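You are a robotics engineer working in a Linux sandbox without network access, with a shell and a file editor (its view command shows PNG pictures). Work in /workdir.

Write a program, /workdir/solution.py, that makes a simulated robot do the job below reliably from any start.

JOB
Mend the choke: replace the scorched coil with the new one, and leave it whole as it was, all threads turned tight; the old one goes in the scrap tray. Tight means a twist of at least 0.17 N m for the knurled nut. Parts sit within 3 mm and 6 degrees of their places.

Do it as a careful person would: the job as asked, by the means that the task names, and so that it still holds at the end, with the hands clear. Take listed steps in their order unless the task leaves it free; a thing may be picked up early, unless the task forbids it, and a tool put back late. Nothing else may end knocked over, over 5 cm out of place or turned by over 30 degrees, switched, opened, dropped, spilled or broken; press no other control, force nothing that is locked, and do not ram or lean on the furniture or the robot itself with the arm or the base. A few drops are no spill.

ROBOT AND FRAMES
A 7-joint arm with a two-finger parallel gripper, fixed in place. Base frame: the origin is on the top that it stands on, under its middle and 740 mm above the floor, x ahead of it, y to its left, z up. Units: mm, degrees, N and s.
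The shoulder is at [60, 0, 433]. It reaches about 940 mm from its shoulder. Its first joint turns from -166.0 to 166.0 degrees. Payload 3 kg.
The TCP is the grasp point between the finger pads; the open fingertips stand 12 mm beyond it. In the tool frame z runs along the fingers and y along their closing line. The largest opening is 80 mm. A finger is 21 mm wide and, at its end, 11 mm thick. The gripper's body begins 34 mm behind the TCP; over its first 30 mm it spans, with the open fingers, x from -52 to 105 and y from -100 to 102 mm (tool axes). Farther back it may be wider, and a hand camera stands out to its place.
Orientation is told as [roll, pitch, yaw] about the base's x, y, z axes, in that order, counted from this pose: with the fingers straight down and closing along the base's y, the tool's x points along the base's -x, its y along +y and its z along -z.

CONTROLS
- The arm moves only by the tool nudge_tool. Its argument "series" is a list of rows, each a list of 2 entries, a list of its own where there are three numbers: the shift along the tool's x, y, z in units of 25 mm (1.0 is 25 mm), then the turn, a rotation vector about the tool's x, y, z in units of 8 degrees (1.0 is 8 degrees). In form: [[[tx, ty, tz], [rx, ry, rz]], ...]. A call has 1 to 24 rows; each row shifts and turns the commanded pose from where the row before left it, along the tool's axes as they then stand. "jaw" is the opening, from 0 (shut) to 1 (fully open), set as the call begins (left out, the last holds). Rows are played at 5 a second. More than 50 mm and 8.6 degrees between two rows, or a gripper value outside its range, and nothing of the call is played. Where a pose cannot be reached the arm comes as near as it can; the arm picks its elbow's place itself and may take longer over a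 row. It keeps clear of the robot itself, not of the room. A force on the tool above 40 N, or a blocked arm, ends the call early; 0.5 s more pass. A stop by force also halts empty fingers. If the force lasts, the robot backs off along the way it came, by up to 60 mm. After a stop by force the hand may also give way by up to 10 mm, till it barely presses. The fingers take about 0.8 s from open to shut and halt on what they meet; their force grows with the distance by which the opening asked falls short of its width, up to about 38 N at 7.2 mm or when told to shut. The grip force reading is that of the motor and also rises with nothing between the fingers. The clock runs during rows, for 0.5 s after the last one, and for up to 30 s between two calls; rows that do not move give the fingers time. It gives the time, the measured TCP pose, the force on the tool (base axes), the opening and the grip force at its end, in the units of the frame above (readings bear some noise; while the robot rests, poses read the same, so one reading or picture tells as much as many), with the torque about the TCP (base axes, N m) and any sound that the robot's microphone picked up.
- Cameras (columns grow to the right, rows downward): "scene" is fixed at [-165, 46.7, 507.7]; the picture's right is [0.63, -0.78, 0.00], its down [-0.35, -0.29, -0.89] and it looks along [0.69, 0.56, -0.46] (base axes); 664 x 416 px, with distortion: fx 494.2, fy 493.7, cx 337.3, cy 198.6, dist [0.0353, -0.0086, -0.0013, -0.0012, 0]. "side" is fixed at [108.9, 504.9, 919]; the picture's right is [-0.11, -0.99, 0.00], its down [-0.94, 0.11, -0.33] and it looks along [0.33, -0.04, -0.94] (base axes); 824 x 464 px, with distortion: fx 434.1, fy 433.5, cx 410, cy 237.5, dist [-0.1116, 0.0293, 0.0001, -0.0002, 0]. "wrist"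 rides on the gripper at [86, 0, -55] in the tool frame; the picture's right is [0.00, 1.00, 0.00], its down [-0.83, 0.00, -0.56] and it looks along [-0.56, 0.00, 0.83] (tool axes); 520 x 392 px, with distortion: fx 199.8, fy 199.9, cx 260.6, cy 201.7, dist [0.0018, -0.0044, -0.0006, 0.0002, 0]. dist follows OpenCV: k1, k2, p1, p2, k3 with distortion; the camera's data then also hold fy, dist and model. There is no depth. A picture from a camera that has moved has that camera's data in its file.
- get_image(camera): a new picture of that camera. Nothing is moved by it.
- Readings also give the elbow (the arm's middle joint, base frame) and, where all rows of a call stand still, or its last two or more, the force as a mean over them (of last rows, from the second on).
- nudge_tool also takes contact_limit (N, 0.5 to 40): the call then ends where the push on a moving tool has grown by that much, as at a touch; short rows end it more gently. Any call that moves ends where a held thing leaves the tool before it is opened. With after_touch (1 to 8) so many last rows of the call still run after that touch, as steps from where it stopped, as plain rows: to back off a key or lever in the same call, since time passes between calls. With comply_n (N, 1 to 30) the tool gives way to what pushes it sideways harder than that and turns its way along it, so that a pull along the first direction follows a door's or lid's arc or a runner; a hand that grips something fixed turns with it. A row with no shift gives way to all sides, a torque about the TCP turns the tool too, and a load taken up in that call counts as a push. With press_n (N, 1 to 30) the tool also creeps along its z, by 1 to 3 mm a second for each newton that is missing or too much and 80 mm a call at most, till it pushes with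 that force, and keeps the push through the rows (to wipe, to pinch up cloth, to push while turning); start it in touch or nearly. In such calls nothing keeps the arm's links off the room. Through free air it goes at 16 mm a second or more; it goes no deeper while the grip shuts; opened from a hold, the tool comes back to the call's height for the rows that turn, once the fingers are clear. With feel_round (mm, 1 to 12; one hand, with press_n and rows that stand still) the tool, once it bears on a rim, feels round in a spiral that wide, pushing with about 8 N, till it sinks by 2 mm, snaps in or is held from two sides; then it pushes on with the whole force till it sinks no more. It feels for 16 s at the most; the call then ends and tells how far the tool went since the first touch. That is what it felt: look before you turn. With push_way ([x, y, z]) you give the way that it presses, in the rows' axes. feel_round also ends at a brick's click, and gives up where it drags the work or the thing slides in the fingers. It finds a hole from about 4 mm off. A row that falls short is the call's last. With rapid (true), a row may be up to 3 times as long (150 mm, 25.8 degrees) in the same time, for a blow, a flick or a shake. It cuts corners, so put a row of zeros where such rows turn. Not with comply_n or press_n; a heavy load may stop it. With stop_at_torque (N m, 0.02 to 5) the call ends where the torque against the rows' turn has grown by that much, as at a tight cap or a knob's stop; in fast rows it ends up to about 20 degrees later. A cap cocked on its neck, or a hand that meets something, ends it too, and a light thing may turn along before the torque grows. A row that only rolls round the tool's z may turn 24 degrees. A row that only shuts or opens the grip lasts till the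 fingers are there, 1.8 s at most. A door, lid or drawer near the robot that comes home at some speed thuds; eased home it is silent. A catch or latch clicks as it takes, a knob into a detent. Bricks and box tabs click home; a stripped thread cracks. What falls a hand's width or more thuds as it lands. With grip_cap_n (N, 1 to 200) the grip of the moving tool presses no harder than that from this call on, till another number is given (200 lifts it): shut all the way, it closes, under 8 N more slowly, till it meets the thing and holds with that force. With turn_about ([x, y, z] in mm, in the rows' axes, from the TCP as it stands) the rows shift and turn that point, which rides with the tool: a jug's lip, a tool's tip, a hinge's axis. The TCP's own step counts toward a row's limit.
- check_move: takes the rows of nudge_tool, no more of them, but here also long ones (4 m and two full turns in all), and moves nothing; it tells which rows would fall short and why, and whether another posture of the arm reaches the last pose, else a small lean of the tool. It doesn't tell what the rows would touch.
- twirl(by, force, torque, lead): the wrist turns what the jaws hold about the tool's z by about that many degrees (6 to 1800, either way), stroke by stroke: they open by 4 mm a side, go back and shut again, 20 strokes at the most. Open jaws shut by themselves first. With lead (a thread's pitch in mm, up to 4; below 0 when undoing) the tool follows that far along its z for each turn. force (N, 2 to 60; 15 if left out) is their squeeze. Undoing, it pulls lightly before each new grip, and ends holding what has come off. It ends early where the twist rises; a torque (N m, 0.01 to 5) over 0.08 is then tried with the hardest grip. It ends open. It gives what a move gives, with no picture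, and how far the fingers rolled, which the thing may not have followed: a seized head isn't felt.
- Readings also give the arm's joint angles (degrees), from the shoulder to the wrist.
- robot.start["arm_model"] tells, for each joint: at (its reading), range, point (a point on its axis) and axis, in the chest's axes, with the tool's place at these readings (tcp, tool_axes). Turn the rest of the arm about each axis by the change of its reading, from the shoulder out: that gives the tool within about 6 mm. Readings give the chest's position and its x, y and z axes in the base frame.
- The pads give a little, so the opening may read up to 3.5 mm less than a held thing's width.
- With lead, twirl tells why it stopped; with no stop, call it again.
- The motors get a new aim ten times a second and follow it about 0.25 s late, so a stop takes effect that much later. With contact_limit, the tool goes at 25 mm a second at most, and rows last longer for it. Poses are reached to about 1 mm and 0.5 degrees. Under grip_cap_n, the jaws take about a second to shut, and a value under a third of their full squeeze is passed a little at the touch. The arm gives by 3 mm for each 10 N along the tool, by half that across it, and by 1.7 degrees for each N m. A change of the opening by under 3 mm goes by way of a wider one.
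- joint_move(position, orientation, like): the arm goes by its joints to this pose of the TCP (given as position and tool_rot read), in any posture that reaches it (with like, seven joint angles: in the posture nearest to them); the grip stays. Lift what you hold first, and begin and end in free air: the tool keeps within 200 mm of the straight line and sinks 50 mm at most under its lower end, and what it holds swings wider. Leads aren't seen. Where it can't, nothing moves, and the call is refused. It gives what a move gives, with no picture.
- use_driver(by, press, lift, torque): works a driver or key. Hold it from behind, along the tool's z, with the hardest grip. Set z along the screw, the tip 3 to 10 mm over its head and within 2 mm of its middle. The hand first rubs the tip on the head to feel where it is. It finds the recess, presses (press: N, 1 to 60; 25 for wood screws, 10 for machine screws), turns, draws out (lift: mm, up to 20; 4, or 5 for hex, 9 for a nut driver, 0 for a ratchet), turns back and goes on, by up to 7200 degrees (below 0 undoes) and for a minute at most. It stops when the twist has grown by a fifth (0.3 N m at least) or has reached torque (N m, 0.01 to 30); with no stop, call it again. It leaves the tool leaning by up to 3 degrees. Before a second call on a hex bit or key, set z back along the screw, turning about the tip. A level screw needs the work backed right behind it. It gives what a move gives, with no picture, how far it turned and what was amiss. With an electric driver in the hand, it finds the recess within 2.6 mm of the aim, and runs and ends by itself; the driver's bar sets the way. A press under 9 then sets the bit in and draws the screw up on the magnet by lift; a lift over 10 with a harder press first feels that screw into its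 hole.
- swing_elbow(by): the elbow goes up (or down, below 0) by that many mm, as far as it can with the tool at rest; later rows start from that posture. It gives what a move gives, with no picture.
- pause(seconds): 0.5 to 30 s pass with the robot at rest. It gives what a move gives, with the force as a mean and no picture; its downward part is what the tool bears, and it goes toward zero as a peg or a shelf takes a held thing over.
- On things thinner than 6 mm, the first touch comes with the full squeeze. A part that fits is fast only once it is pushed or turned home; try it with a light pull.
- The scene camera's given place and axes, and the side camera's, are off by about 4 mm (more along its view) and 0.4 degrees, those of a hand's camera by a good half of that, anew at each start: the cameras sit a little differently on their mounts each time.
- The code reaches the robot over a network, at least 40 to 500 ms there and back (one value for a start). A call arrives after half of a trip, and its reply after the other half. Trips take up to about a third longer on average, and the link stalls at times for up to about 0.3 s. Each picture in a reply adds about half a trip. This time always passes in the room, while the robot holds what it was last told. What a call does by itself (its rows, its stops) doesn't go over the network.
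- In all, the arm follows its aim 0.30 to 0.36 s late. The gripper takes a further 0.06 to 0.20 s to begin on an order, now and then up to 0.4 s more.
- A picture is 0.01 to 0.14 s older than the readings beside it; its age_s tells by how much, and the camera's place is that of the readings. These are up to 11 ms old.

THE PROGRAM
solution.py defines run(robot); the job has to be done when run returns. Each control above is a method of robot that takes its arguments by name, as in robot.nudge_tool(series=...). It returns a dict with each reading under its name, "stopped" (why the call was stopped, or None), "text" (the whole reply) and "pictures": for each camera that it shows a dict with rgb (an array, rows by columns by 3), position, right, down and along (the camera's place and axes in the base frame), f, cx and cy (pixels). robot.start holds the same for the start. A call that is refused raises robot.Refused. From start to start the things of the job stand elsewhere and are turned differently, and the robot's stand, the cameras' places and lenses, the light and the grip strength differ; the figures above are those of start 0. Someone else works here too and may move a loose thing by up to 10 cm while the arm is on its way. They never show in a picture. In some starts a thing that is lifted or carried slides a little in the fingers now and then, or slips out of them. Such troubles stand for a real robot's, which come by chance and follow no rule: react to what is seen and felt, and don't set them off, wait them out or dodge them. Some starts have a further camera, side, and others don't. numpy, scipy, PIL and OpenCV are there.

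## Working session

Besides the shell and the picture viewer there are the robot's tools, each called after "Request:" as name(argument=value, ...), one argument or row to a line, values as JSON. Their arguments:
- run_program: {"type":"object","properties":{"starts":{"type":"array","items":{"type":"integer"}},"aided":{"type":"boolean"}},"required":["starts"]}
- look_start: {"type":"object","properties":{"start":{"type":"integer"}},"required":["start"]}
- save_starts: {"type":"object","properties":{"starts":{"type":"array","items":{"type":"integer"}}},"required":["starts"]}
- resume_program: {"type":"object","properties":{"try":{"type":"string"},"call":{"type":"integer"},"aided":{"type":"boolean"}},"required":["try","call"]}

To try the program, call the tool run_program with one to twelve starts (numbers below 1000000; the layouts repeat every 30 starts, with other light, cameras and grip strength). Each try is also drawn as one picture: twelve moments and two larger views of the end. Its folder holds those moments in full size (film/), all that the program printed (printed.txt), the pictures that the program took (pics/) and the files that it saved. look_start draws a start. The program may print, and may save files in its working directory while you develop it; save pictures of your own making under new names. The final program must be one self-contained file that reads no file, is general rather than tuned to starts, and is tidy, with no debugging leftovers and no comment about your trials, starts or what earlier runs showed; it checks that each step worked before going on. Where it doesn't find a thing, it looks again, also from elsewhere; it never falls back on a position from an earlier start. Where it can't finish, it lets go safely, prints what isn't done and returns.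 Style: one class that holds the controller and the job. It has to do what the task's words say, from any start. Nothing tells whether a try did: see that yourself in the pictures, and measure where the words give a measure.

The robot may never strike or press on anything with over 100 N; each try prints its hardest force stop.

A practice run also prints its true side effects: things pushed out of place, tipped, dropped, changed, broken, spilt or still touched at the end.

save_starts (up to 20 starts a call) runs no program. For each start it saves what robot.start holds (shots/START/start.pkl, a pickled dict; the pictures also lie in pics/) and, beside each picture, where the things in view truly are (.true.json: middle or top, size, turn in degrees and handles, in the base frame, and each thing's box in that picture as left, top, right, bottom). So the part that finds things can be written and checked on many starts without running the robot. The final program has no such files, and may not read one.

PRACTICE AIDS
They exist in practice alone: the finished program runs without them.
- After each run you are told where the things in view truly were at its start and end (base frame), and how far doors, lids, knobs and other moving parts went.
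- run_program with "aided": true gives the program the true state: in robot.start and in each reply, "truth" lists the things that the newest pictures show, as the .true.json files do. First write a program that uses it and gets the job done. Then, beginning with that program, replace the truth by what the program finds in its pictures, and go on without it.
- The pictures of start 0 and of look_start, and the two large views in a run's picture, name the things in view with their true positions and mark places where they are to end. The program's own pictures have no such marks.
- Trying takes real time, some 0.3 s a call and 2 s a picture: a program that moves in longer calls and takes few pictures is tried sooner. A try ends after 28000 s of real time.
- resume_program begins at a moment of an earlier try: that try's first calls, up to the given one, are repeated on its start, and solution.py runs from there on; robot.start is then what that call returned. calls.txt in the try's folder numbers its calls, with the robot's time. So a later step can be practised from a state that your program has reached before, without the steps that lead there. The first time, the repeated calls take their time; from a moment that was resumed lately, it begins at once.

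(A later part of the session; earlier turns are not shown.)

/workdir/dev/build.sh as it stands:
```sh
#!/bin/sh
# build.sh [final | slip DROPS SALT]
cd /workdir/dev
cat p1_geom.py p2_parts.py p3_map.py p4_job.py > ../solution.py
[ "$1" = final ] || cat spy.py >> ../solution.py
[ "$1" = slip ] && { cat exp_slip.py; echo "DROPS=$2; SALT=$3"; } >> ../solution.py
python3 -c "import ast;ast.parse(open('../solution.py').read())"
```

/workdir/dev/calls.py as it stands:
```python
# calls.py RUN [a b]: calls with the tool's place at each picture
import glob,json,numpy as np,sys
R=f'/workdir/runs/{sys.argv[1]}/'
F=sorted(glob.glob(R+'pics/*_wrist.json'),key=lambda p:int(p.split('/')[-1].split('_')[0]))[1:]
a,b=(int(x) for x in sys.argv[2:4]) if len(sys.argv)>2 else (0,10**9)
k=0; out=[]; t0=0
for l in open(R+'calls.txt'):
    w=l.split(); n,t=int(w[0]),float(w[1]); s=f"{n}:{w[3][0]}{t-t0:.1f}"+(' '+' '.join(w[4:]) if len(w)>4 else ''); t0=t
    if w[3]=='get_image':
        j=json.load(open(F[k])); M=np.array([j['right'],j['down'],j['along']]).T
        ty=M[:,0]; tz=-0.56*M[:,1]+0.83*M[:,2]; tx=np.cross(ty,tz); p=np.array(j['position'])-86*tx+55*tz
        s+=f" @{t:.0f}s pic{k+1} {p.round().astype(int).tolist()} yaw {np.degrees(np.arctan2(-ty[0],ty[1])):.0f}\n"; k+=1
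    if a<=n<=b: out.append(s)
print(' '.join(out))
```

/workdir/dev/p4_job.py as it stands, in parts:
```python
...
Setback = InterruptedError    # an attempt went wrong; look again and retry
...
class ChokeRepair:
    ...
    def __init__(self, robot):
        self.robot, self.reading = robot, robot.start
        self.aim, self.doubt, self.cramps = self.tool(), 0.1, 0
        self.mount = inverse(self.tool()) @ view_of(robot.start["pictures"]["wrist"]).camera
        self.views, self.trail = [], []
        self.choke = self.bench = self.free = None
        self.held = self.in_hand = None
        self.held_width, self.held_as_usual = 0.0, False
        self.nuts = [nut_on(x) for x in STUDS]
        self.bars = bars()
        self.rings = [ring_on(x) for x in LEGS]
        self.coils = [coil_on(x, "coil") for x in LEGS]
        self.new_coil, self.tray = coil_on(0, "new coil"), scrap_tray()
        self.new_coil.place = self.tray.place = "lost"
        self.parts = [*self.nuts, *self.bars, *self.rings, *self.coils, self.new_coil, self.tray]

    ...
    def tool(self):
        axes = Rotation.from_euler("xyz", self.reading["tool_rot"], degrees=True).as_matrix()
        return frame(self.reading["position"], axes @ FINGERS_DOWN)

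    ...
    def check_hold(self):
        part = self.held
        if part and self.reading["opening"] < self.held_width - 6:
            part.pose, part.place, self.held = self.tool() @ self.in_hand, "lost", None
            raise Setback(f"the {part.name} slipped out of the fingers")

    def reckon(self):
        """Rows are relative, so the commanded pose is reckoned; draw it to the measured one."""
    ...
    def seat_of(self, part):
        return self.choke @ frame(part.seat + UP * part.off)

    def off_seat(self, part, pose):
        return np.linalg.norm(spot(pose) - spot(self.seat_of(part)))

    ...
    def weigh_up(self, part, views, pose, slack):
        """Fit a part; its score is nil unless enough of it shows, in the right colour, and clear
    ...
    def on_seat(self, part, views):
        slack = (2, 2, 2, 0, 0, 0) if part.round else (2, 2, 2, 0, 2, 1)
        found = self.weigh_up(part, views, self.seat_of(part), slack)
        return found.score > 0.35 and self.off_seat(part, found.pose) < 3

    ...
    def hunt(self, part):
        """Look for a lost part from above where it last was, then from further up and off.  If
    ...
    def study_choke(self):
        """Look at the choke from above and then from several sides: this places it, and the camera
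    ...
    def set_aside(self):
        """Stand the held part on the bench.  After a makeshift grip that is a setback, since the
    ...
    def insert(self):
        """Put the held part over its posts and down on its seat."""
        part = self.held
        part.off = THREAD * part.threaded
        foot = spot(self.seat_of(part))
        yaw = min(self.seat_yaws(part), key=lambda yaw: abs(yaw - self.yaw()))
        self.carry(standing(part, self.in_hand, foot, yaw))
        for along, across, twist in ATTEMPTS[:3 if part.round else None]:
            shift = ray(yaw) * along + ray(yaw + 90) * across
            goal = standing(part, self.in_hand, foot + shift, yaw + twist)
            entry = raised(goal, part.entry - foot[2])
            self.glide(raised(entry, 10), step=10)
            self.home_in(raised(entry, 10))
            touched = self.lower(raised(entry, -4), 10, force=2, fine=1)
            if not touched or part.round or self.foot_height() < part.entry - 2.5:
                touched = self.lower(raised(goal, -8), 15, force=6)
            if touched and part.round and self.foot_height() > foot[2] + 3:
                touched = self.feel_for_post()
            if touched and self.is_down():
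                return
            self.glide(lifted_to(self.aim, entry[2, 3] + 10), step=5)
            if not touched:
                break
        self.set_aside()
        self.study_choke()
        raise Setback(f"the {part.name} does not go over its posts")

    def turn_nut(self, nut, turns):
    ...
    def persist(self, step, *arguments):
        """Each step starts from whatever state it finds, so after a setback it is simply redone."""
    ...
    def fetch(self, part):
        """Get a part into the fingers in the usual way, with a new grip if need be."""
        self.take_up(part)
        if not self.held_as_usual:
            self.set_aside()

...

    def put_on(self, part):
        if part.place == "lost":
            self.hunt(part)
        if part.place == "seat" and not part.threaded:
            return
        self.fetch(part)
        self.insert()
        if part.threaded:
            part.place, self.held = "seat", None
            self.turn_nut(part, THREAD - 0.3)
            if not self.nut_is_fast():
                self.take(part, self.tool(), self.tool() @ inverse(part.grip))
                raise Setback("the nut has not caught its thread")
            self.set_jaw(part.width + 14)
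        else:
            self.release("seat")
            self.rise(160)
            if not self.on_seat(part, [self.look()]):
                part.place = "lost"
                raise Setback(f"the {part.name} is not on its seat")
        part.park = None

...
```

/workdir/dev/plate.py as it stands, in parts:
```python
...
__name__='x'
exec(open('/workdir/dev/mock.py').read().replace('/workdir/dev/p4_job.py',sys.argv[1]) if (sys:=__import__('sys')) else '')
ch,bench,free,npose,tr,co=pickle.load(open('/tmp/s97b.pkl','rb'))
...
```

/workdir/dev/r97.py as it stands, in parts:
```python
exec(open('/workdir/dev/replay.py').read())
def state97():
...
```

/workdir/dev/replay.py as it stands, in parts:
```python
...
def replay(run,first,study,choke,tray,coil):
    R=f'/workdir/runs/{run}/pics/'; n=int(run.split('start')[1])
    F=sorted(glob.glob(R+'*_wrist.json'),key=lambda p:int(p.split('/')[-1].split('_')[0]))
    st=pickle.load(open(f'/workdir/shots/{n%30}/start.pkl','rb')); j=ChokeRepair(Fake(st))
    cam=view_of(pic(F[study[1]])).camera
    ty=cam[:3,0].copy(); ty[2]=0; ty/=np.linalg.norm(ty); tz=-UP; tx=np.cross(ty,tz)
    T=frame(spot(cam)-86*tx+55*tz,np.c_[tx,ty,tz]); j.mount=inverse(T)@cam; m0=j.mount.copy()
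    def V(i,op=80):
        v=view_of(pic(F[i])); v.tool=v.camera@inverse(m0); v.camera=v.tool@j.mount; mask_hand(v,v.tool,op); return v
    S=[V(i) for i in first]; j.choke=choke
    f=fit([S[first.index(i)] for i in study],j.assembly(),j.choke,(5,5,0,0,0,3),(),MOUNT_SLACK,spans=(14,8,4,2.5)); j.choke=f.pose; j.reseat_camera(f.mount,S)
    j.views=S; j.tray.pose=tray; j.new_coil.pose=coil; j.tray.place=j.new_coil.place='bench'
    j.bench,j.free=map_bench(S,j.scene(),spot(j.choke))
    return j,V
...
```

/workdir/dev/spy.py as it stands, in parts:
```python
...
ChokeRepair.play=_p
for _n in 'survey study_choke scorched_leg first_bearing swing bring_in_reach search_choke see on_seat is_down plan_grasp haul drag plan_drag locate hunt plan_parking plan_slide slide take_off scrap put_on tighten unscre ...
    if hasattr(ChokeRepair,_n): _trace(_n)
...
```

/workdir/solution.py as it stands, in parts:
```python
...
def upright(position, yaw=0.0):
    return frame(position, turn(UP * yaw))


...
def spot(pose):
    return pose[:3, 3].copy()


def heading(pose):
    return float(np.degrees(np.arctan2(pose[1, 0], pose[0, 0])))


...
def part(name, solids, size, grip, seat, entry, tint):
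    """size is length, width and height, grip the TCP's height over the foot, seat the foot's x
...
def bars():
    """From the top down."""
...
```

View /tmp/m.png

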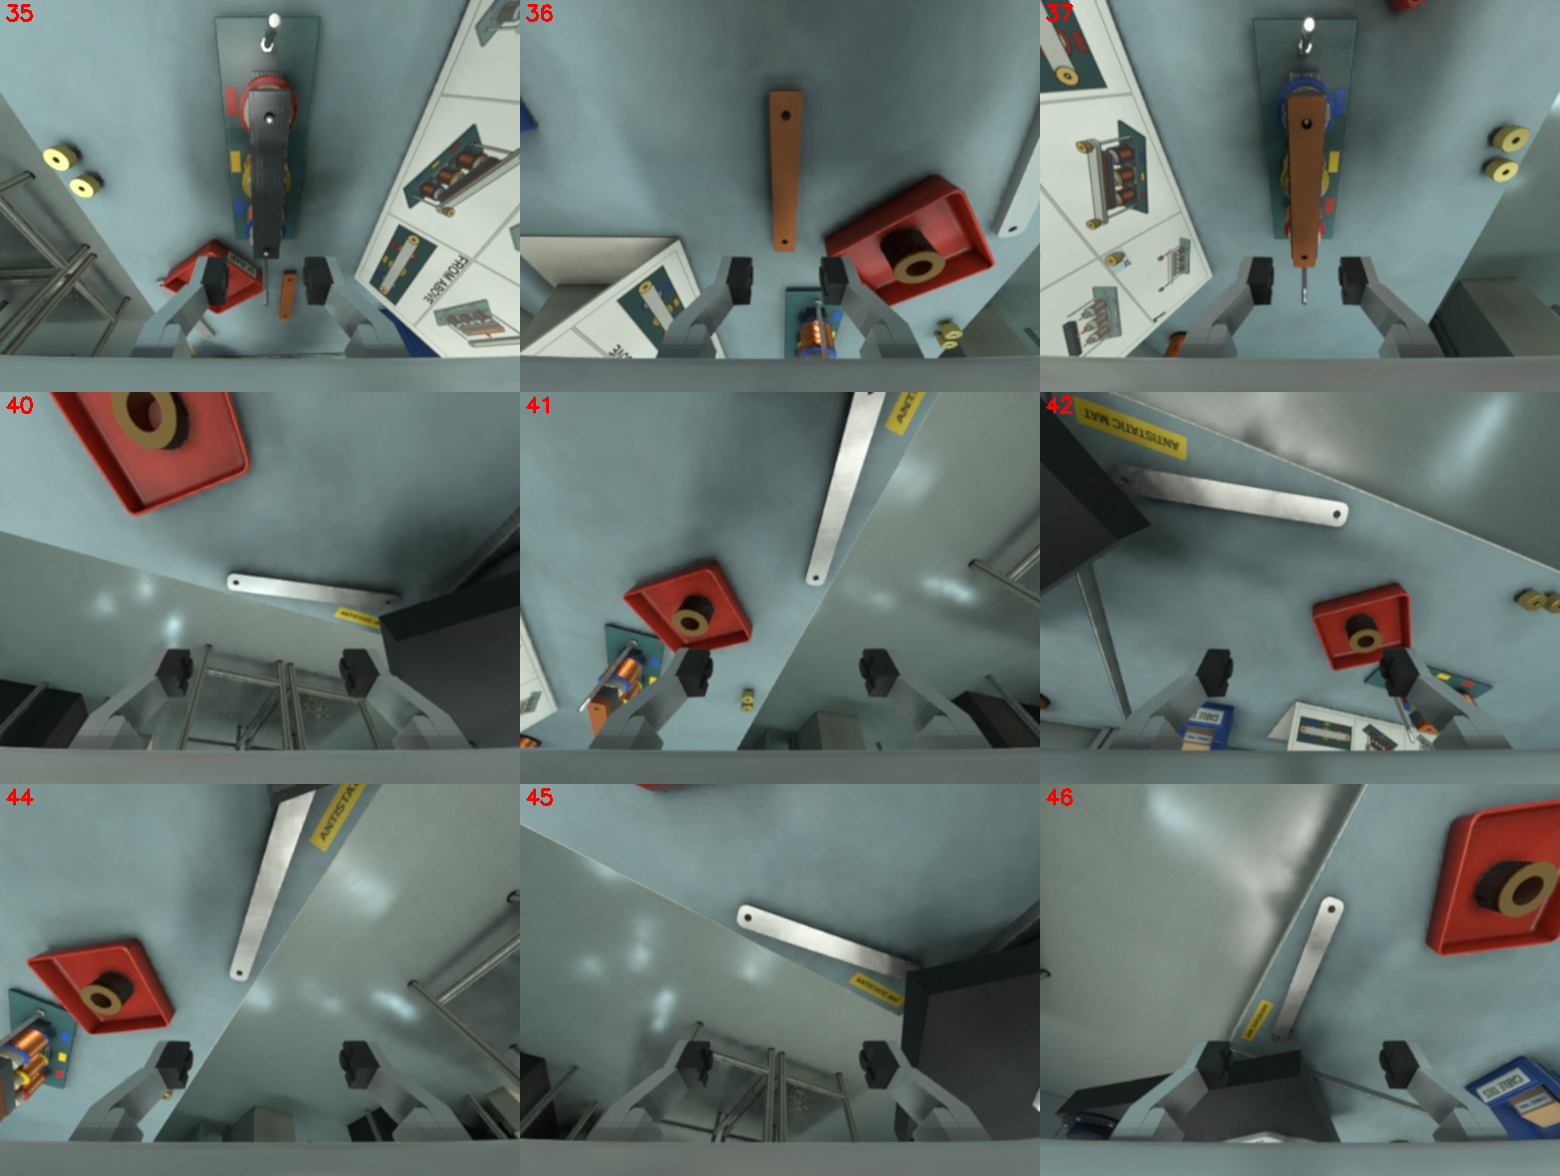

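```bash
cd /workdir && mkdir -p dev/old11 && cp dev/p[1-4]_*.py dev/old11/ && python3 - <<'E'
p='/workdir/dev/p4_job.py'; s=open(p).read()
def sub(a,b):
    global s
    assert s.count(a)==1,(a,s.count(a)); s=s.replace(a,b)
sub('''        self.held_width, self.held_as_usual = 0.0, False
''','''        self.held_width, self.held_as_usual, self.mishap = 0.0, False, False
''')
sub('''            part.pose, part.place, self.held = self.tool() @ self.in_hand, "lost", None
            raise Setback(f"the {part.name} slipped out of the fingers")
''','''            part.pose, part.place, self.held = self.tool() @ self.in_hand, "lost", None
            self.mishap = True
            raise Setback(f"the {part.name} slipped out of the fingers")
''')
sub('''        self.set_aside()
        self.study_choke()
        raise Setback(f"the {part.name} does not go over its posts")
''','''        self.mishap = True
        self.set_aside()
        self.study_choke()
        raise Setback(f"the {part.name} does not go over its posts")
''')
sub('''    def put_on(self, part):
        if part.place == "lost":
            self.hunt(part)
        if part.place == "seat" and not part.threaded:
            return
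        self.fetch(part)
''','''    def check_beneath(self, part):
        """A bar that fell or would not go on may have knocked off the one that went on before."""
        for upper, lower in zip(self.bars, self.bars[1:]):
            if part is upper and not self.on_seat(lower, self.study_choke()):
                lower.place = "lost"
                self.persist(self.put_on, lower)
        self.mishap = False

    def put_on(self, part):
        if part.place == "lost":
            self.hunt(part)
        if part.place == "seat" and not part.threaded:
            return
        if self.mishap and part.place == "bench":
            self.check_beneath(part)
        self.fetch(part)
''')
open(p,'w').write(s)
E
dev/build.sh final && awk 'length>100' solution.py | head; cat > /tmp/t123.py <<'E'
exec(open('/workdir/dev/replay.py').read())
import time
R='/workdir/runs/057_start123/pics/'
F=sorted(glob.glob(R+'*_wrist.json'),key=lambda p:int(p.split('/')[-1].split('_')[0]))
j,V=replay('057_start123',[1,2,3,4,5,6,7,8,9],[6,7,8,9],upright(np.array([616.,456,0]),40),upright(np.array([382.,326,0]),82),upright(np.array([406.,480,0]),0))
print(spot(j.choke),heading(j.choke))
j.choke=upright(np.array([588.,397,0]),43)
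for p in (*j.nuts,j.bars[0],j.new_coil,j.tray): p.place='lost'
def t(part,ids,op=80):
    v=[V(i,op) for i in ids]
    f=j.weigh_up(part,v,j.seat_of(part),(2,2,2,0,2,1)); print(part.name,ids,j.on_seat(part,v),round(f.score,2),f.count,round(j.off_seat(part,f.pose),1))
t(j.bars[1],[49,50,51,52]); t(j.bars[1],[37],36)
j.bars[1].place='lost'; t(j.bars[2],[49,50,51,52])
E
python3 /tmp/t123.py; python3 dev/calls.py 057_start123 0 30
```

```text
[616.4 456.5   0. ] 40.527450112584596
insulating bar [49, 50, 51, 52] False 0.0 574 8.1
insulating bar [37] True 0.61 154 3.0
iron yoke [49, 50, 51, 52] True 0.64 682 1.8
1:n1.0 2:j3.2 3:n0.9 4:g0.1 @5s pic1 [349, 292, 391] yaw -45
 5:n1.6 6:n1.0 7:g0.0 @8s pic2 [349, 293, 391] yaw 45
 8:n1.7 9:n0.9 10:g0.1 @10s pic3 [348, 293, 391] yaw 135
 11:n1.6 12:n1.0 13:g0.0 @13s pic4 [347, 292, 390] yaw -135
 14:n15.5 15:g0.1 @29s pic5 [614, 454, 330] yaw -135
 16:n3.4 17:g0.1 @32s pic6 [618, 457, 177] yaw -140
 18:n1.6 19:n1.0 20:g0.1 @35s pic7 [618, 458, 176] yaw 131
 21:n1.6 22:n1.0 23:g0.0 @38s pic8 [618, 458, 176] yaw 41
 24:n1.6 25:n1.0 26:g0.1 @40s pic9 [618, 457, 177] yaw -50
 27:n4.2 28:n1.6 29:g0.1 @46s pic10 [617, 458, 161] yaw 41
 30:n2.2
```

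```bash
cd /workdir && for s in 118 119 120 121 122 124 125 126 127; do echo "== $s: $(ls runs/057_start$s/pics/*_wrist.png | wc -l) pics"; python3 dev/calls.py 057_start$s | grep -o '@.*' | awk '{printf "%s %s z%s; ", $1,$2,$5}' | tr -d ']' | fold -w 230; echo; grep -v -E '^[0-9]+ [0-9.]+ s [a-z_]+$' runs/057_start$s/calls.txt; done
```

```text
== 118: 38 pics
@6s pic1 z391; @10s pic2 z391; @14s pic3 z391; @18s pic4 z391; @33s pic5 z331; @37s pic6 z176; @41s pic7 z176; @45s pic8 z175; @55s pic9 z160; @151s pic10 z160; @246s pic11 z162; @272s pic12 z161; @302s pic13 z161; @329s pic14 z16
1; @354s pic15 z161; @371s pic16 z120; @381s pic17 z110; @386s pic18 z331; @390s pic19 z176; @393s pic20 z176; @397s pic21 z175; @403s pic22 z123; @430s pic23 z161; @436s pic24 z98; @461s pic25 z161; @468s pic26 z99; @492s pic27 z
160; @498s pic28 z99; @524s pic29 z161; @532s pic30 z99; @556s pic31 z160; @562s pic32 z101; @653s pic33 z101; @744s pic34 z161; @788s pic35 z160; @838s pic36 z161; @854s pic37 z161; 
== 119: 48 pics
@5s pic1 z391; @8s pic2 z390; @12s pic3 z391; @15s pic4 z390; @29s pic5 z330; @32s pic6 z176; @35s pic7 z176; @39s pic8 z176; @43s pic9 z160; @59s pic10 z331; @63s pic11 z175; @66s pic12 z175; @69s pic13 z176; @80s pic14 z161; @16
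9s pic15 z161; @253s pic16 z159; @277s pic17 z159; @299s pic18 z159; @320s pic19 z161; @342s pic20 z162; @357s pic21 z118; @366s pic22 z110; @370s pic23 z331; @375s pic24 z175; @378s pic25 z176; @381s pic26 z176; @387s pic27 z121;
 @420s pic28 z160; @427s pic29 z99; @449s pic30 z159; @453s pic31 z101; @475s pic32 z160; @479s pic33 z99; @500s pic34 z161; @507s pic35 z100; @529s pic36 z161; @534s pic37 z101; @621s pic38 z102; @705s pic39 z161; @744s pic40 z16
2; @788s pic41 z161; @801s pic42 z162; @818s pic43 z160; @834s pic44 z331; @838s pic45 z176; @841s pic46 z176; @844s pic47 z175; 
== 120: 58 pics
@4s pic1 z390; @8s pic2 z391; @10s pic3 z391; @14s pic4 z390; @28s pic5 z329; @34s pic6 z175; @36s pic7 z176; @39s pic8 z176; @46s pic9 z161; @62s pic10 z329; @67s pic11 z176; @70s pic12 z176; @73s pic13 z176; @83s pic14 z160; @17
2s pic15 z159; @264s pic16 z161; @290s pic17 z161; @319s pic18 z161; @341s pic19 z160; @365s pic20 z162; @380s pic21 z117; @388s pic22 z111; @393s pic23 z331; @398s pic24 z174; @401s pic25 z175; @404s pic26 z176; @409s pic27 z121;
 @433s pic28 z162; @440s pic29 z99; @462s pic30 z161; @466s pic31 z101; @498s pic32 z160; @504s pic33 z99; @526s pic34 z161; @532s pic35 z100; @561s pic36 z161; @567s pic37 z100; @617s pic38 z330; @621s pic39 z176; @624s pic40 z17
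6; @627s pic41 z176; @635s pic42 z101; @717s pic43 z101; @816s pic44 z161; @824s pic45 z330; @828s pic46 z176; @831s pic47 z175; @834s pic48 z175; @839s pic49 z160; @881s pic50 z161; @930s pic51 z159; @947s pic52 z158; @964s pic53
 z159; @982s pic54 z330; @987s pic55 z175; @990s pic56 z175; @993s pic57 z175; 
== 121: 45 pics
@4s pic1 z391; @7s pic2 z390; @10s pic3 z390; @12s pic4 z390; @25s pic5 z330; @28s pic6 z174; @31s pic7 z177; @34s pic8 z177; @42s pic9 z161; @127s pic10 z164; @212s pic11 z160; @239s pic12 z163; @259s pic13 z161; @279s pic14 z163
; @300s pic15 z161; @315s pic16 z119; @322s pic17 z111; @327s pic18 z328; @330s pic19 z172; @333s pic20 z175; @336s pic21 z176; @341s pic22 z123; @365s pic23 z161; @371s pic24 z100; @393s pic25 z160; @397s pic26 z98; @440s pic27 z
162; @443s pic28 z99; @460s pic29 z101; @469s pic30 z161; @474s pic31 z98; @498s pic32 z110; @501s pic33 z161; @506s pic34 z166; @509s pic35 z165; @512s pic36 z165; @514s pic37 z166; @573s pic38 z160; @580s pic39 z103; @660s pic40
 z103; @741s pic41 z160; @775s pic42 z161; @814s pic43 z159; @827s pic44 z161; 
== 122: 38 pics
@5s pic1 z391; @8s pic2 z391; @11s pic3 z391; @14s pic4 z391; @27s pic5 z330; @32s pic6 z176; @35s pic7 z176; @38s pic8 z176; @47s pic9 z161; @136s pic10 z159; @224s pic11 z162; @255s pic12 z161; @278s pic13 z162; @299s pic14 z162
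; @323s pic15 z160; @338s pic16 z119; @347s pic17 z110; @352s pic18 z330; @356s pic19 z176; @359s pic20 z176; @363s pic21 z176; @368s pic22 z122; @393s pic23 z162; @399s pic24 z98; @422s pic25 z160; @426s pic26 z100; @447s pic27 z
160; @452s pic28 z99; @475s pic29 z161; @480s pic30 z100; @510s pic31 z161; @517s pic32 z101; @603s pic33 z101; @688s pic34 z162; @730s pic35 z161; @779s pic36 z160; @794s pic37 z161; 
== 124: 48 pics
@6s pic1 z391; @10s pic2 z391; @13s pic3 z390; @17s pic4 z390; @32s pic5 z330; @37s pic6 z175; @41s pic7 z176; @44s pic8 z176; @50s pic9 z161; @71s pic10 z331; @77s pic11 z174; @81s pic12 z175; @84s pic13 z175; @93s pic14 z160; @1
85s pic15 z160; @275s pic16 z161; @299s pic17 z161; @320s pic18 z162; @341s pic19 z161; @365s pic20 z160; @381s pic21 z118; @390s pic22 z110; @395s pic23 z330; @400s pic24 z176; @403s pic25 z175; @407s pic26 z175; @412s pic27 z122
; @436s pic28 z161; @444s pic29 z99; @469s pic30 z160; @472s pic31 z99; @518s pic32 z160; @523s pic33 z99; @544s pic34 z161; @550s pic35 z99; @574s pic36 z160; @580s pic37 z102; @670s pic38 z101; @760s pic39 z161; @804s pic40 z161
; @849s pic41 z160; @868s pic42 z162; @886s pic43 z161; @907s pic44 z332; @912s pic45 z175; @916s pic46 z175; @919s pic47 z175; 
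== 125: 70 pics
@5s pic1 z390; @8s pic2 z391; @11s pic3 z391; @14s pic4 z390; @26s pic5 z330; @29s pic6 z176; @32s pic7 z176; @35s pic8 z175; @38s pic9 z175; @44s pic10 z161; @58s pic11 z331; @63s pic12 z177; @66s pic13 z176; @69s pic14 z175; @71
s pic15 z175; @83s pic16 z160; @167s pic17 z160; @255s pic18 z160; @279s pic19 z160; @299s pic20 z158; @318s pic21 z160; @338s pic22 z159; @353s pic23 z115; @360s pic24 z110; @364s pic25 z329; @369s pic26 z176; @372s pic27 z175; @
374s pic28 z175; @377s pic29 z175; @382s pic30 z122; @405s pic31 z160; @410s pic32 z100; @430s pic33 z162; @434s pic34 z100; @451s pic35 z165; @453s pic36 z166; @456s pic37 z166; @459s pic38 z166; @511s pic39 z166; @514s pic40 z16
7; @516s pic41 z166; @519s pic42 z166; @572s pic43 z166; @575s pic44 z166; @578s pic45 z166; @581s pic46 z166; @613s pic47 z100; @633s pic48 z161; @637s pic49 z99; @654s pic50 z166; @656s pic51 z166; @659s pic52 z165; @662s pic53 
z165; @694s pic54 z100; @715s pic55 z162; @719s pic56 z98; @741s pic57 z162; @748s pic58 z99; @838s pic59 z102; @918s pic60 z161; @955s pic61 z162; @996s pic62 z160; @1010s pic63 z162; @1026s pic64 z160; @1041s pic65 z331; @1045s 
pic66 z176; @1048s pic67 z175; @1050s pic68 z175; @1053s pic69 z174; 
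== 126: 75 pics
@6s pic1 z390; @11s pic2 z390; @14s pic3 z391; @18s pic4 z390; @32s pic5 z327; @36s pic6 z176; @39s pic7 z176; @43s pic8 z176; @47s pic9 z176; @54s pic10 z160; @75s pic11 z330; @81s pic12 z176; @85s pic13 z176; @89s pic14 z175; @9
4s pic15 z162; @114s pic16 z330; @120s pic17 z174; @124s pic18 z176; @128s pic19 z176; @139s pic20 z161; @233s pic21 z158; @330s pic22 z165; @355s pic23 z160; @378s pic24 z159; @402s pic25 z159; @428s pic26 z161; @445s pic27 z118;
 @455s pic28 z111; @459s pic29 z328; @465s pic30 z174; @469s pic31 z175; @472s pic32 z176; @479s pic33 z123; @496s pic34 z165; @500s pic35 z165; @504s pic36 z165; @508s pic37 z164; @530s pic38 z165; @534s pic39 z165; @538s pic40 z
166; @541s pic41 z166; @552s pic42 z122; @599s pic43 z157; @608s pic44 z98; @641s pic45 z160; @645s pic46 z100; @669s pic47 z162; @674s pic48 z97; @699s pic49 z160; @706s pic50 z101; @730s pic51 z160; @738s pic52 z101; @837s pic53
 z102; @930s pic54 z161; @980s pic55 z160; @1039s pic56 z162; @1061s pic57 z162; @1080s pic58 z161; @1100s pic59 z330; @1105s pic60 z175; @1109s pic61 z175; @1113s pic62 z176; @1118s pic63 z162; @1139s pic64 z331; @1145s pic65 z17
6; @1149s pic66 z176; @1153s pic67 z176; @1157s pic68 z175; @1160s pic69 z160; @1178s pic70 z330; @1182s pic71 z176; @1186s pic72 z176; @1190s pic73 z175; @1194s pic74 z176; 
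== 127: 47 pics
@6s pic1 z390; @8s pic2 z391; @11s pic3 z391; @14s pic4 z391; @28s pic5 z331; @31s pic6 z177; @34s pic7 z177; @36s pic8 z176; @43s pic9 z160; @127s pic10 z159; @210s pic11 z161; @230s pic12 z162; @248s pic13 z160; @268s pic14 z161
; @290s pic15 z161; @308s pic16 z119; @317s pic17 z110; @322s pic18 z331; @325s pic19 z176; @328s pic20 z176; @331s pic21 z176; @336s pic22 z121; @359s pic23 z161; @364s pic24 z99; @386s pic25 z159; @389s pic26 z100; @411s pic27 z
161; @414s pic28 z100; @435s pic29 z161; @439s pic30 z99; @458s pic31 z166; @460s pic32 z166; @463s pic33 z166; @466s pic34 z166; @497s pic35 z166; @500s pic36 z165; @502s pic37 z165; @505s pic38 z165; @530s pic39 z100; @550s pic4
0 z161; @557s pic41 z101; @636s pic42 z101; @716s pic43 z159; @752s pic44 z161; @788s pic45 z159; @802s pic46 z161; 
```

```bash
cd /workdir && python3 - <<'E'
import glob,cv2,numpy as np
def P(s,i):
    F=sorted(glob.glob(f'/workdir/runs/057_start{s}/pics/*_wrist.png'),key=lambda p:int(p.split('/')[-1].split('_')[0]))
    im=cv2.imread(F[i]); cv2.putText(im,f"{s}/{i}",(5,20),0,0.7,(0,0,255),2); return im
L=[(120,39),(121,32),(121,34),(125,35),(125,39),(125,50),(126,34),(127,31),(127,35)]
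ims=[P(*x) for x in L]
cv2.imwrite('/tmp/m.png',np.vstack([np.hstack(ims[k:k+3]) for k in range(0,9,3)]))
E
```

```text
(no output)
```

View /tmp/m.png

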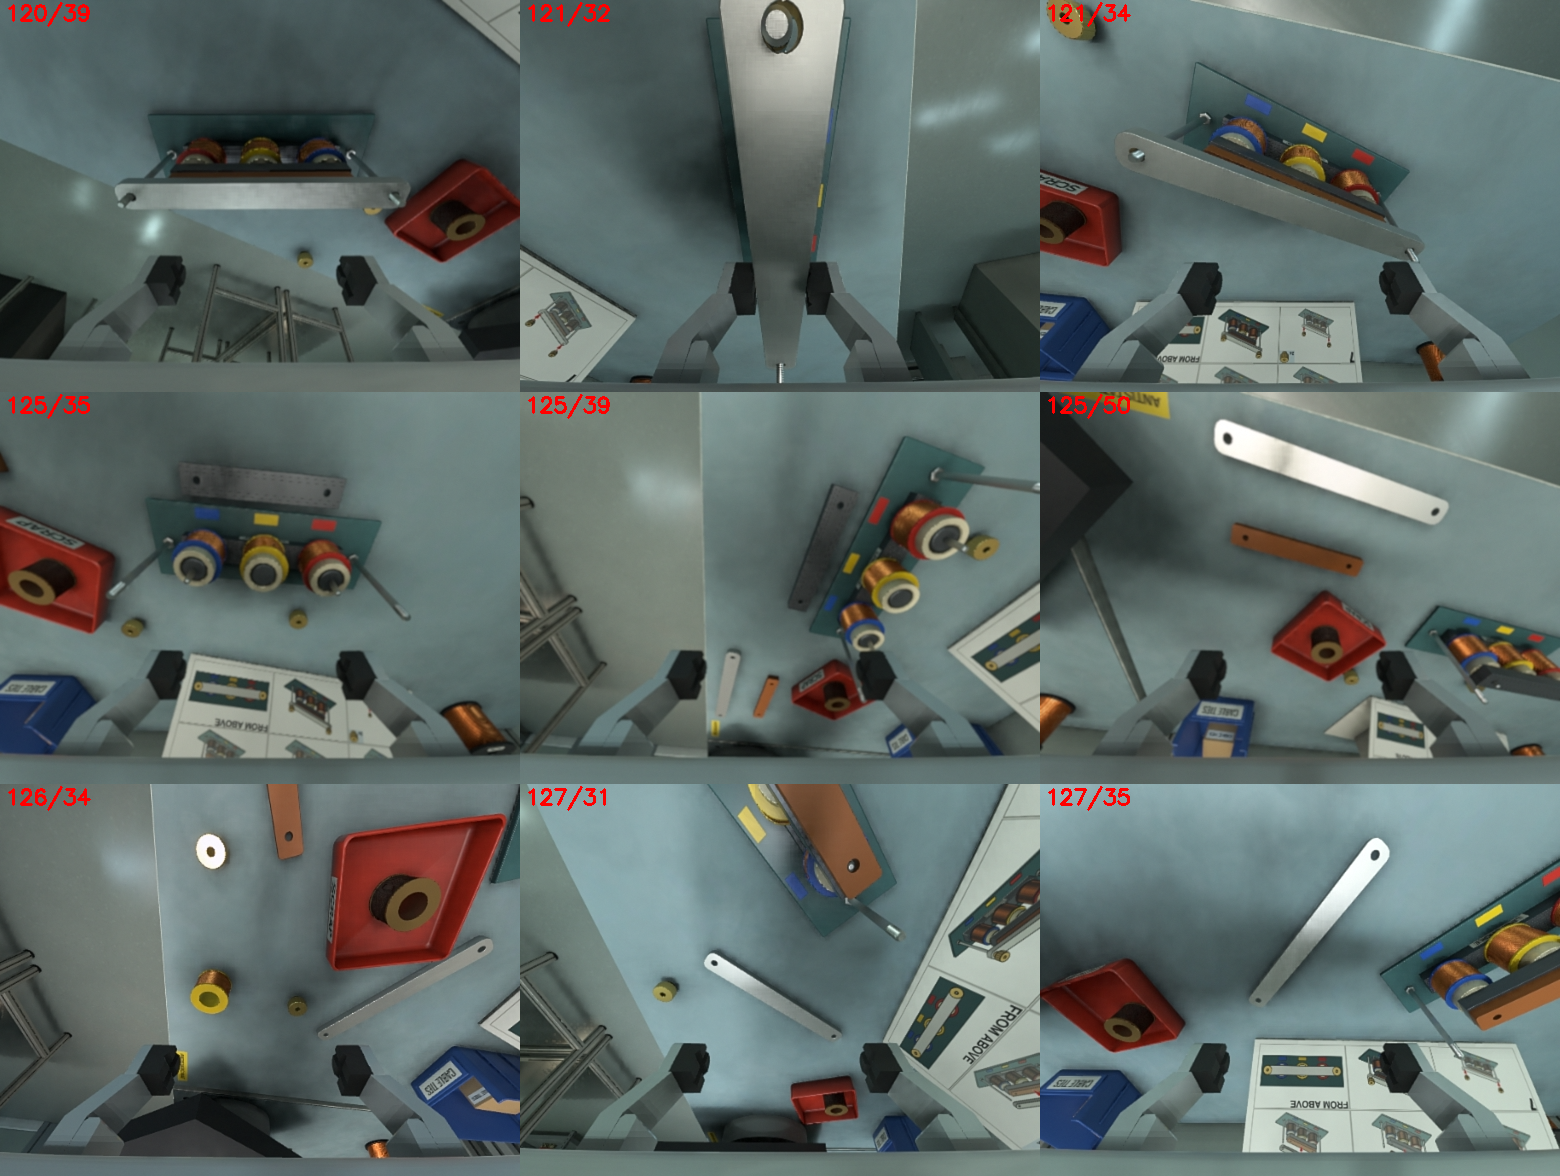

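```bash
cd /workdir && dev/build.sh final && cp solution.py dev/final_058.py && sed -i 's/let_go plan_layout/let_go plan_layout check_beneath/' dev/spy.py && dev/build.sh
```

```text
(no output)
```

Request:
run_program(
  starts=[123],
  aided=true,
)

```text
start 123: the program ran to its end; ended at 1097 s after 542 calls; force stops 0; side effects: none; picture: runs/058_start123/film.png
truly, at the start (base frame, mm): choke core middle [616.0, 456.0, 57.0], turned -140.0 degrees; red choke coil middle [661.0, 495.0, 39.0], turned -140.0 degrees; spacer ring middle [661.0, 495.0, 62.0], turned -140.0 degrees; new coil middle [406.0, 480.0, 17.0], turned 140.0 degrees; spacer ring middle [616.0, 456.0, 62.0], turned -140.0 degrees; blue choke coil middle [570.0, 417.0, 39.0], turned -140.0 degrees; spacer ring middle [570.0, 417.0, 62.0], turned -140.0 degrees; iron yoke middle [616.0, 456.0, 74.0], turned -140.0 degrees; insulating bar middle [616.0, 456.0, 86.0], turned -140.0 degrees; clamp bar middle [616.0, 456.0, 96.0], turned -140.0 degrees; knurled nut middle [693.0, 522.0, 111.0], turned -140.0 degrees; knurled nut middle [538.0, 390.0, 111.0], turned -140.0 degrees; scorched coil middle [616.0, 456.0, 39.0], turned -140.0 degrees; scrap tray top [382.0, 326.0, 4.0], turned 82.0 degrees; parts bin middle [520.0, -95.0, 45.0], turned -135.0 degrees; cable tie packet middle [534.0, -109.0, 30.0], turned -139.0 degrees
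truly, at the end (base frame, mm): choke core middle [614.0, 451.0, 57.0], turned -140.0 degrees; red choke coil middle [660.0, 490.0, 39.0], turned -140.0 degrees; spacer ring middle [660.0, 490.0, 62.0], turned -140.0 degrees; new coil middle [615.0, 451.0, 39.0], turned 175.0 degrees; spacer ring middle [615.0, 452.0, 62.0], turned -140.0 degrees; blue choke coil middle [568.0, 412.0, 39.0], turned -140.0 degrees; spacer ring middle [568.0, 412.0, 62.0], turned -140.0 degrees; iron yoke middle [614.0, 451.0, 74.0], turned -140.0 degrees; insulating bar middle [614.0, 452.0, 86.0], turned -139.0 degrees; clamp bar middle [614.0, 452.0, 96.0], turned -139.0 degrees; knurled nut middle [692.0, 517.0, 111.0], turned -133.0 degrees; knurled nut middle [536.0, 385.0, 111.0], turned 69.0 degrees; scorched coil middle [382.0, 321.0, 21.0], turned -125.0 degrees; scrap tray top [382.0, 326.0, 4.0], turned 82.0 degrees; leaflet middle [750.0, 208.0, 133.0], turned -140.0 degrees; scrap tray middle [382.0, 326.0, 15.0], turned 82.0 degrees
The choke is mended and the scorched coil is in the tray.
```

```bash
cd /workdir && cp dev/final_058.py solution.py && uptime && nproc && grep -n -E '^ *(> (put_on|check_beneath|hunt|insert|set_aside|on_seat|study_choke|drag|tighten)|!!)|cpu' runs/058_start123/log.txt | cut -c1-170 | tail -70; grep -A1 -n 'on_seat' runs/058_start123/log.txt | grep '=' | cut -c1-140; ls -l --time-style=full-iso runs/058_start123/ | cut -c30-; ls -l --time-style=full-iso runs/057_start1*/film.png | cut -c30-
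```

```text
 08:02:05 up 15:43,  0 users,  load average: 0.00, 0.00, 0.01
2
25:> study_choke
62:   > study_choke
120: > set_aside
153: > set_aside
168: > set_aside
182: > set_aside
197: > set_aside
212: > set_aside
236:> study_choke
255:> put_on new coil
267: > insert
278: > on_seat new coil [view]
280:> put_on spacer ring
293: > insert
303: > on_seat spacer ring [view]
305:> put_on iron yoke
318: > insert
320:  !! InterruptedError the iron yoke slipped out of the fingers
324:> put_on iron yoke
325: > hunt iron yoke
360: > check_beneath iron yoke
364:  > drag iron yoke
374:   !! InterruptedError the fingers cannot get round the iron yoke
378:> put_on iron yoke
379: > hunt iron yoke
411: > insert
422: > on_seat iron yoke [view]
424:> put_on insulating bar
436: > insert
452: > on_seat insulating bar [view]
454:> put_on clamp bar
467: > insert
482: > on_seat clamp bar [view]
484:> put_on knurled nut
498: > insert
523:> put_on knurled nut
538: > insert
540:  !! InterruptedError the knurled nut slipped out of the fingers
544:> put_on knurled nut
545: > hunt knurled nut
571: > set_aside
575:  !! InterruptedError the knurled nut needs a new grip
579:> put_on knurled nut
580: > hunt knurled nut
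606: > set_aside
612:  !! InterruptedError the knurled nut needs a new grip
616:> put_on knurled nut
617: > hunt knurled nut
633: > check_beneath knurled nut
646: > insert
671:> tighten knurled nut 0.12
706:> tighten knurled nut 0.27
744:> tighten knurled nut 0.27
757:> tighten knurled nut 0.23
784:  > study_choke
812:cpu 161.971402526
279-   = True [(0.82, 132), '159/138/26']
304-   = True [(0.82, 106), '149/149/123']
423-   = True [(0.7, 156), '59/65/66']
453-   = True [(0.75, 154), '106/67/40']
483-   = True [(0.64, 188), '116/126/119']

293 1970-01-01 00:00:00.000000000 +0000 calls.txt
096 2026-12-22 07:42:01.725287531 +0000 film
626 1970-01-01 00:00:00.000000000 +0000 film.png
851 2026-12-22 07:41:28.885286155 +0000 log.pkl
920 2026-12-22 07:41:28.885286155 +0000 log.txt
387 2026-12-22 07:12:32.457213378 +0000 map.npz
096 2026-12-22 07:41:24.762063189 +0000 pics
 58 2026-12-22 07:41:25.389286009 +0000 printed.txt
598 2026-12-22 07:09:48.871930426 +0000 solution.py
966 1970-01-01 00:00:00.000000000 +0000 runs/057_start118/film.png
384 1970-01-01 00:00:00.000000000 +0000 runs/057_start119/film.png
700 1970-01-01 00:00:00.000000000 +0000 runs/057_start120/film.png
185 1970-01-01 00:00:00.000000000 +0000 runs/057_start121/film.png
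371 1970-01-01 00:00:00.000000000 +0000 runs/057_start122/film.png
192 1970-01-01 00:00:00.000000000 +0000 runs/057_start123/film.png
032 1970-01-01 00:00:00.000000000 +0000 runs/057_start124/film.png
319 1970-01-01 00:00:00.000000000 +0000 runs/057_start125/film.png
921 1970-01-01 00:00:00.000000000 +0000 runs/057_start126/film.png
678 1970-01-01 00:00:00.000000000 +0000 runs/057_start127/film.png
```

```bash
cd /workdir && cp dev/final_057.py solution.py && cp dev/old11/p4_job.py dev/p4_job.py && for s in 118 123 127; do cmp solution.py runs/057_start$s/solution.py && echo "identical to the file run on $s"; done; python3 -c "
import importlib.util as u
s=u.spec_from_file_location('s','solution.py'); m=u.module_from_spec(s); s.loader.exec_module(m); print('imports, run:',callable(m.run))"; grep -n -E '^class |^import |^from ' solution.py; echo "leftovers:"; grep -n -i -E '\bopen\(|pickle|truth|DEV ONLY|spy|imwrite|np\.save|np\.load|mishap' solution.py; grep -n 'print(' solution.py
```

```text
identical to the file run on 118
identical to the file run on 123
identical to the file run on 127
imports, run: True
4:from a thing's own frame (origin in the middle of its foot, x along it, z up) to the base frame.
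6:from contextlib import suppress
7:from functools import cache
8:from itertools import product
9:from types import SimpleNamespace as Record
11:import cv2
12:import numpy as np
13:from scipy.ndimage import maximum_filter1d
14:from scipy.spatial.transform import Rotation
835:class ChokeRepair:
leftovers:
1992:            print("The choke is mended and the scorched coil is in the tray.")
1994:            print(f"Not done: {doing}, and all that follows it: {trouble}.")
1998:            print(f"The hand could not be put safely away: {trouble}.")
```

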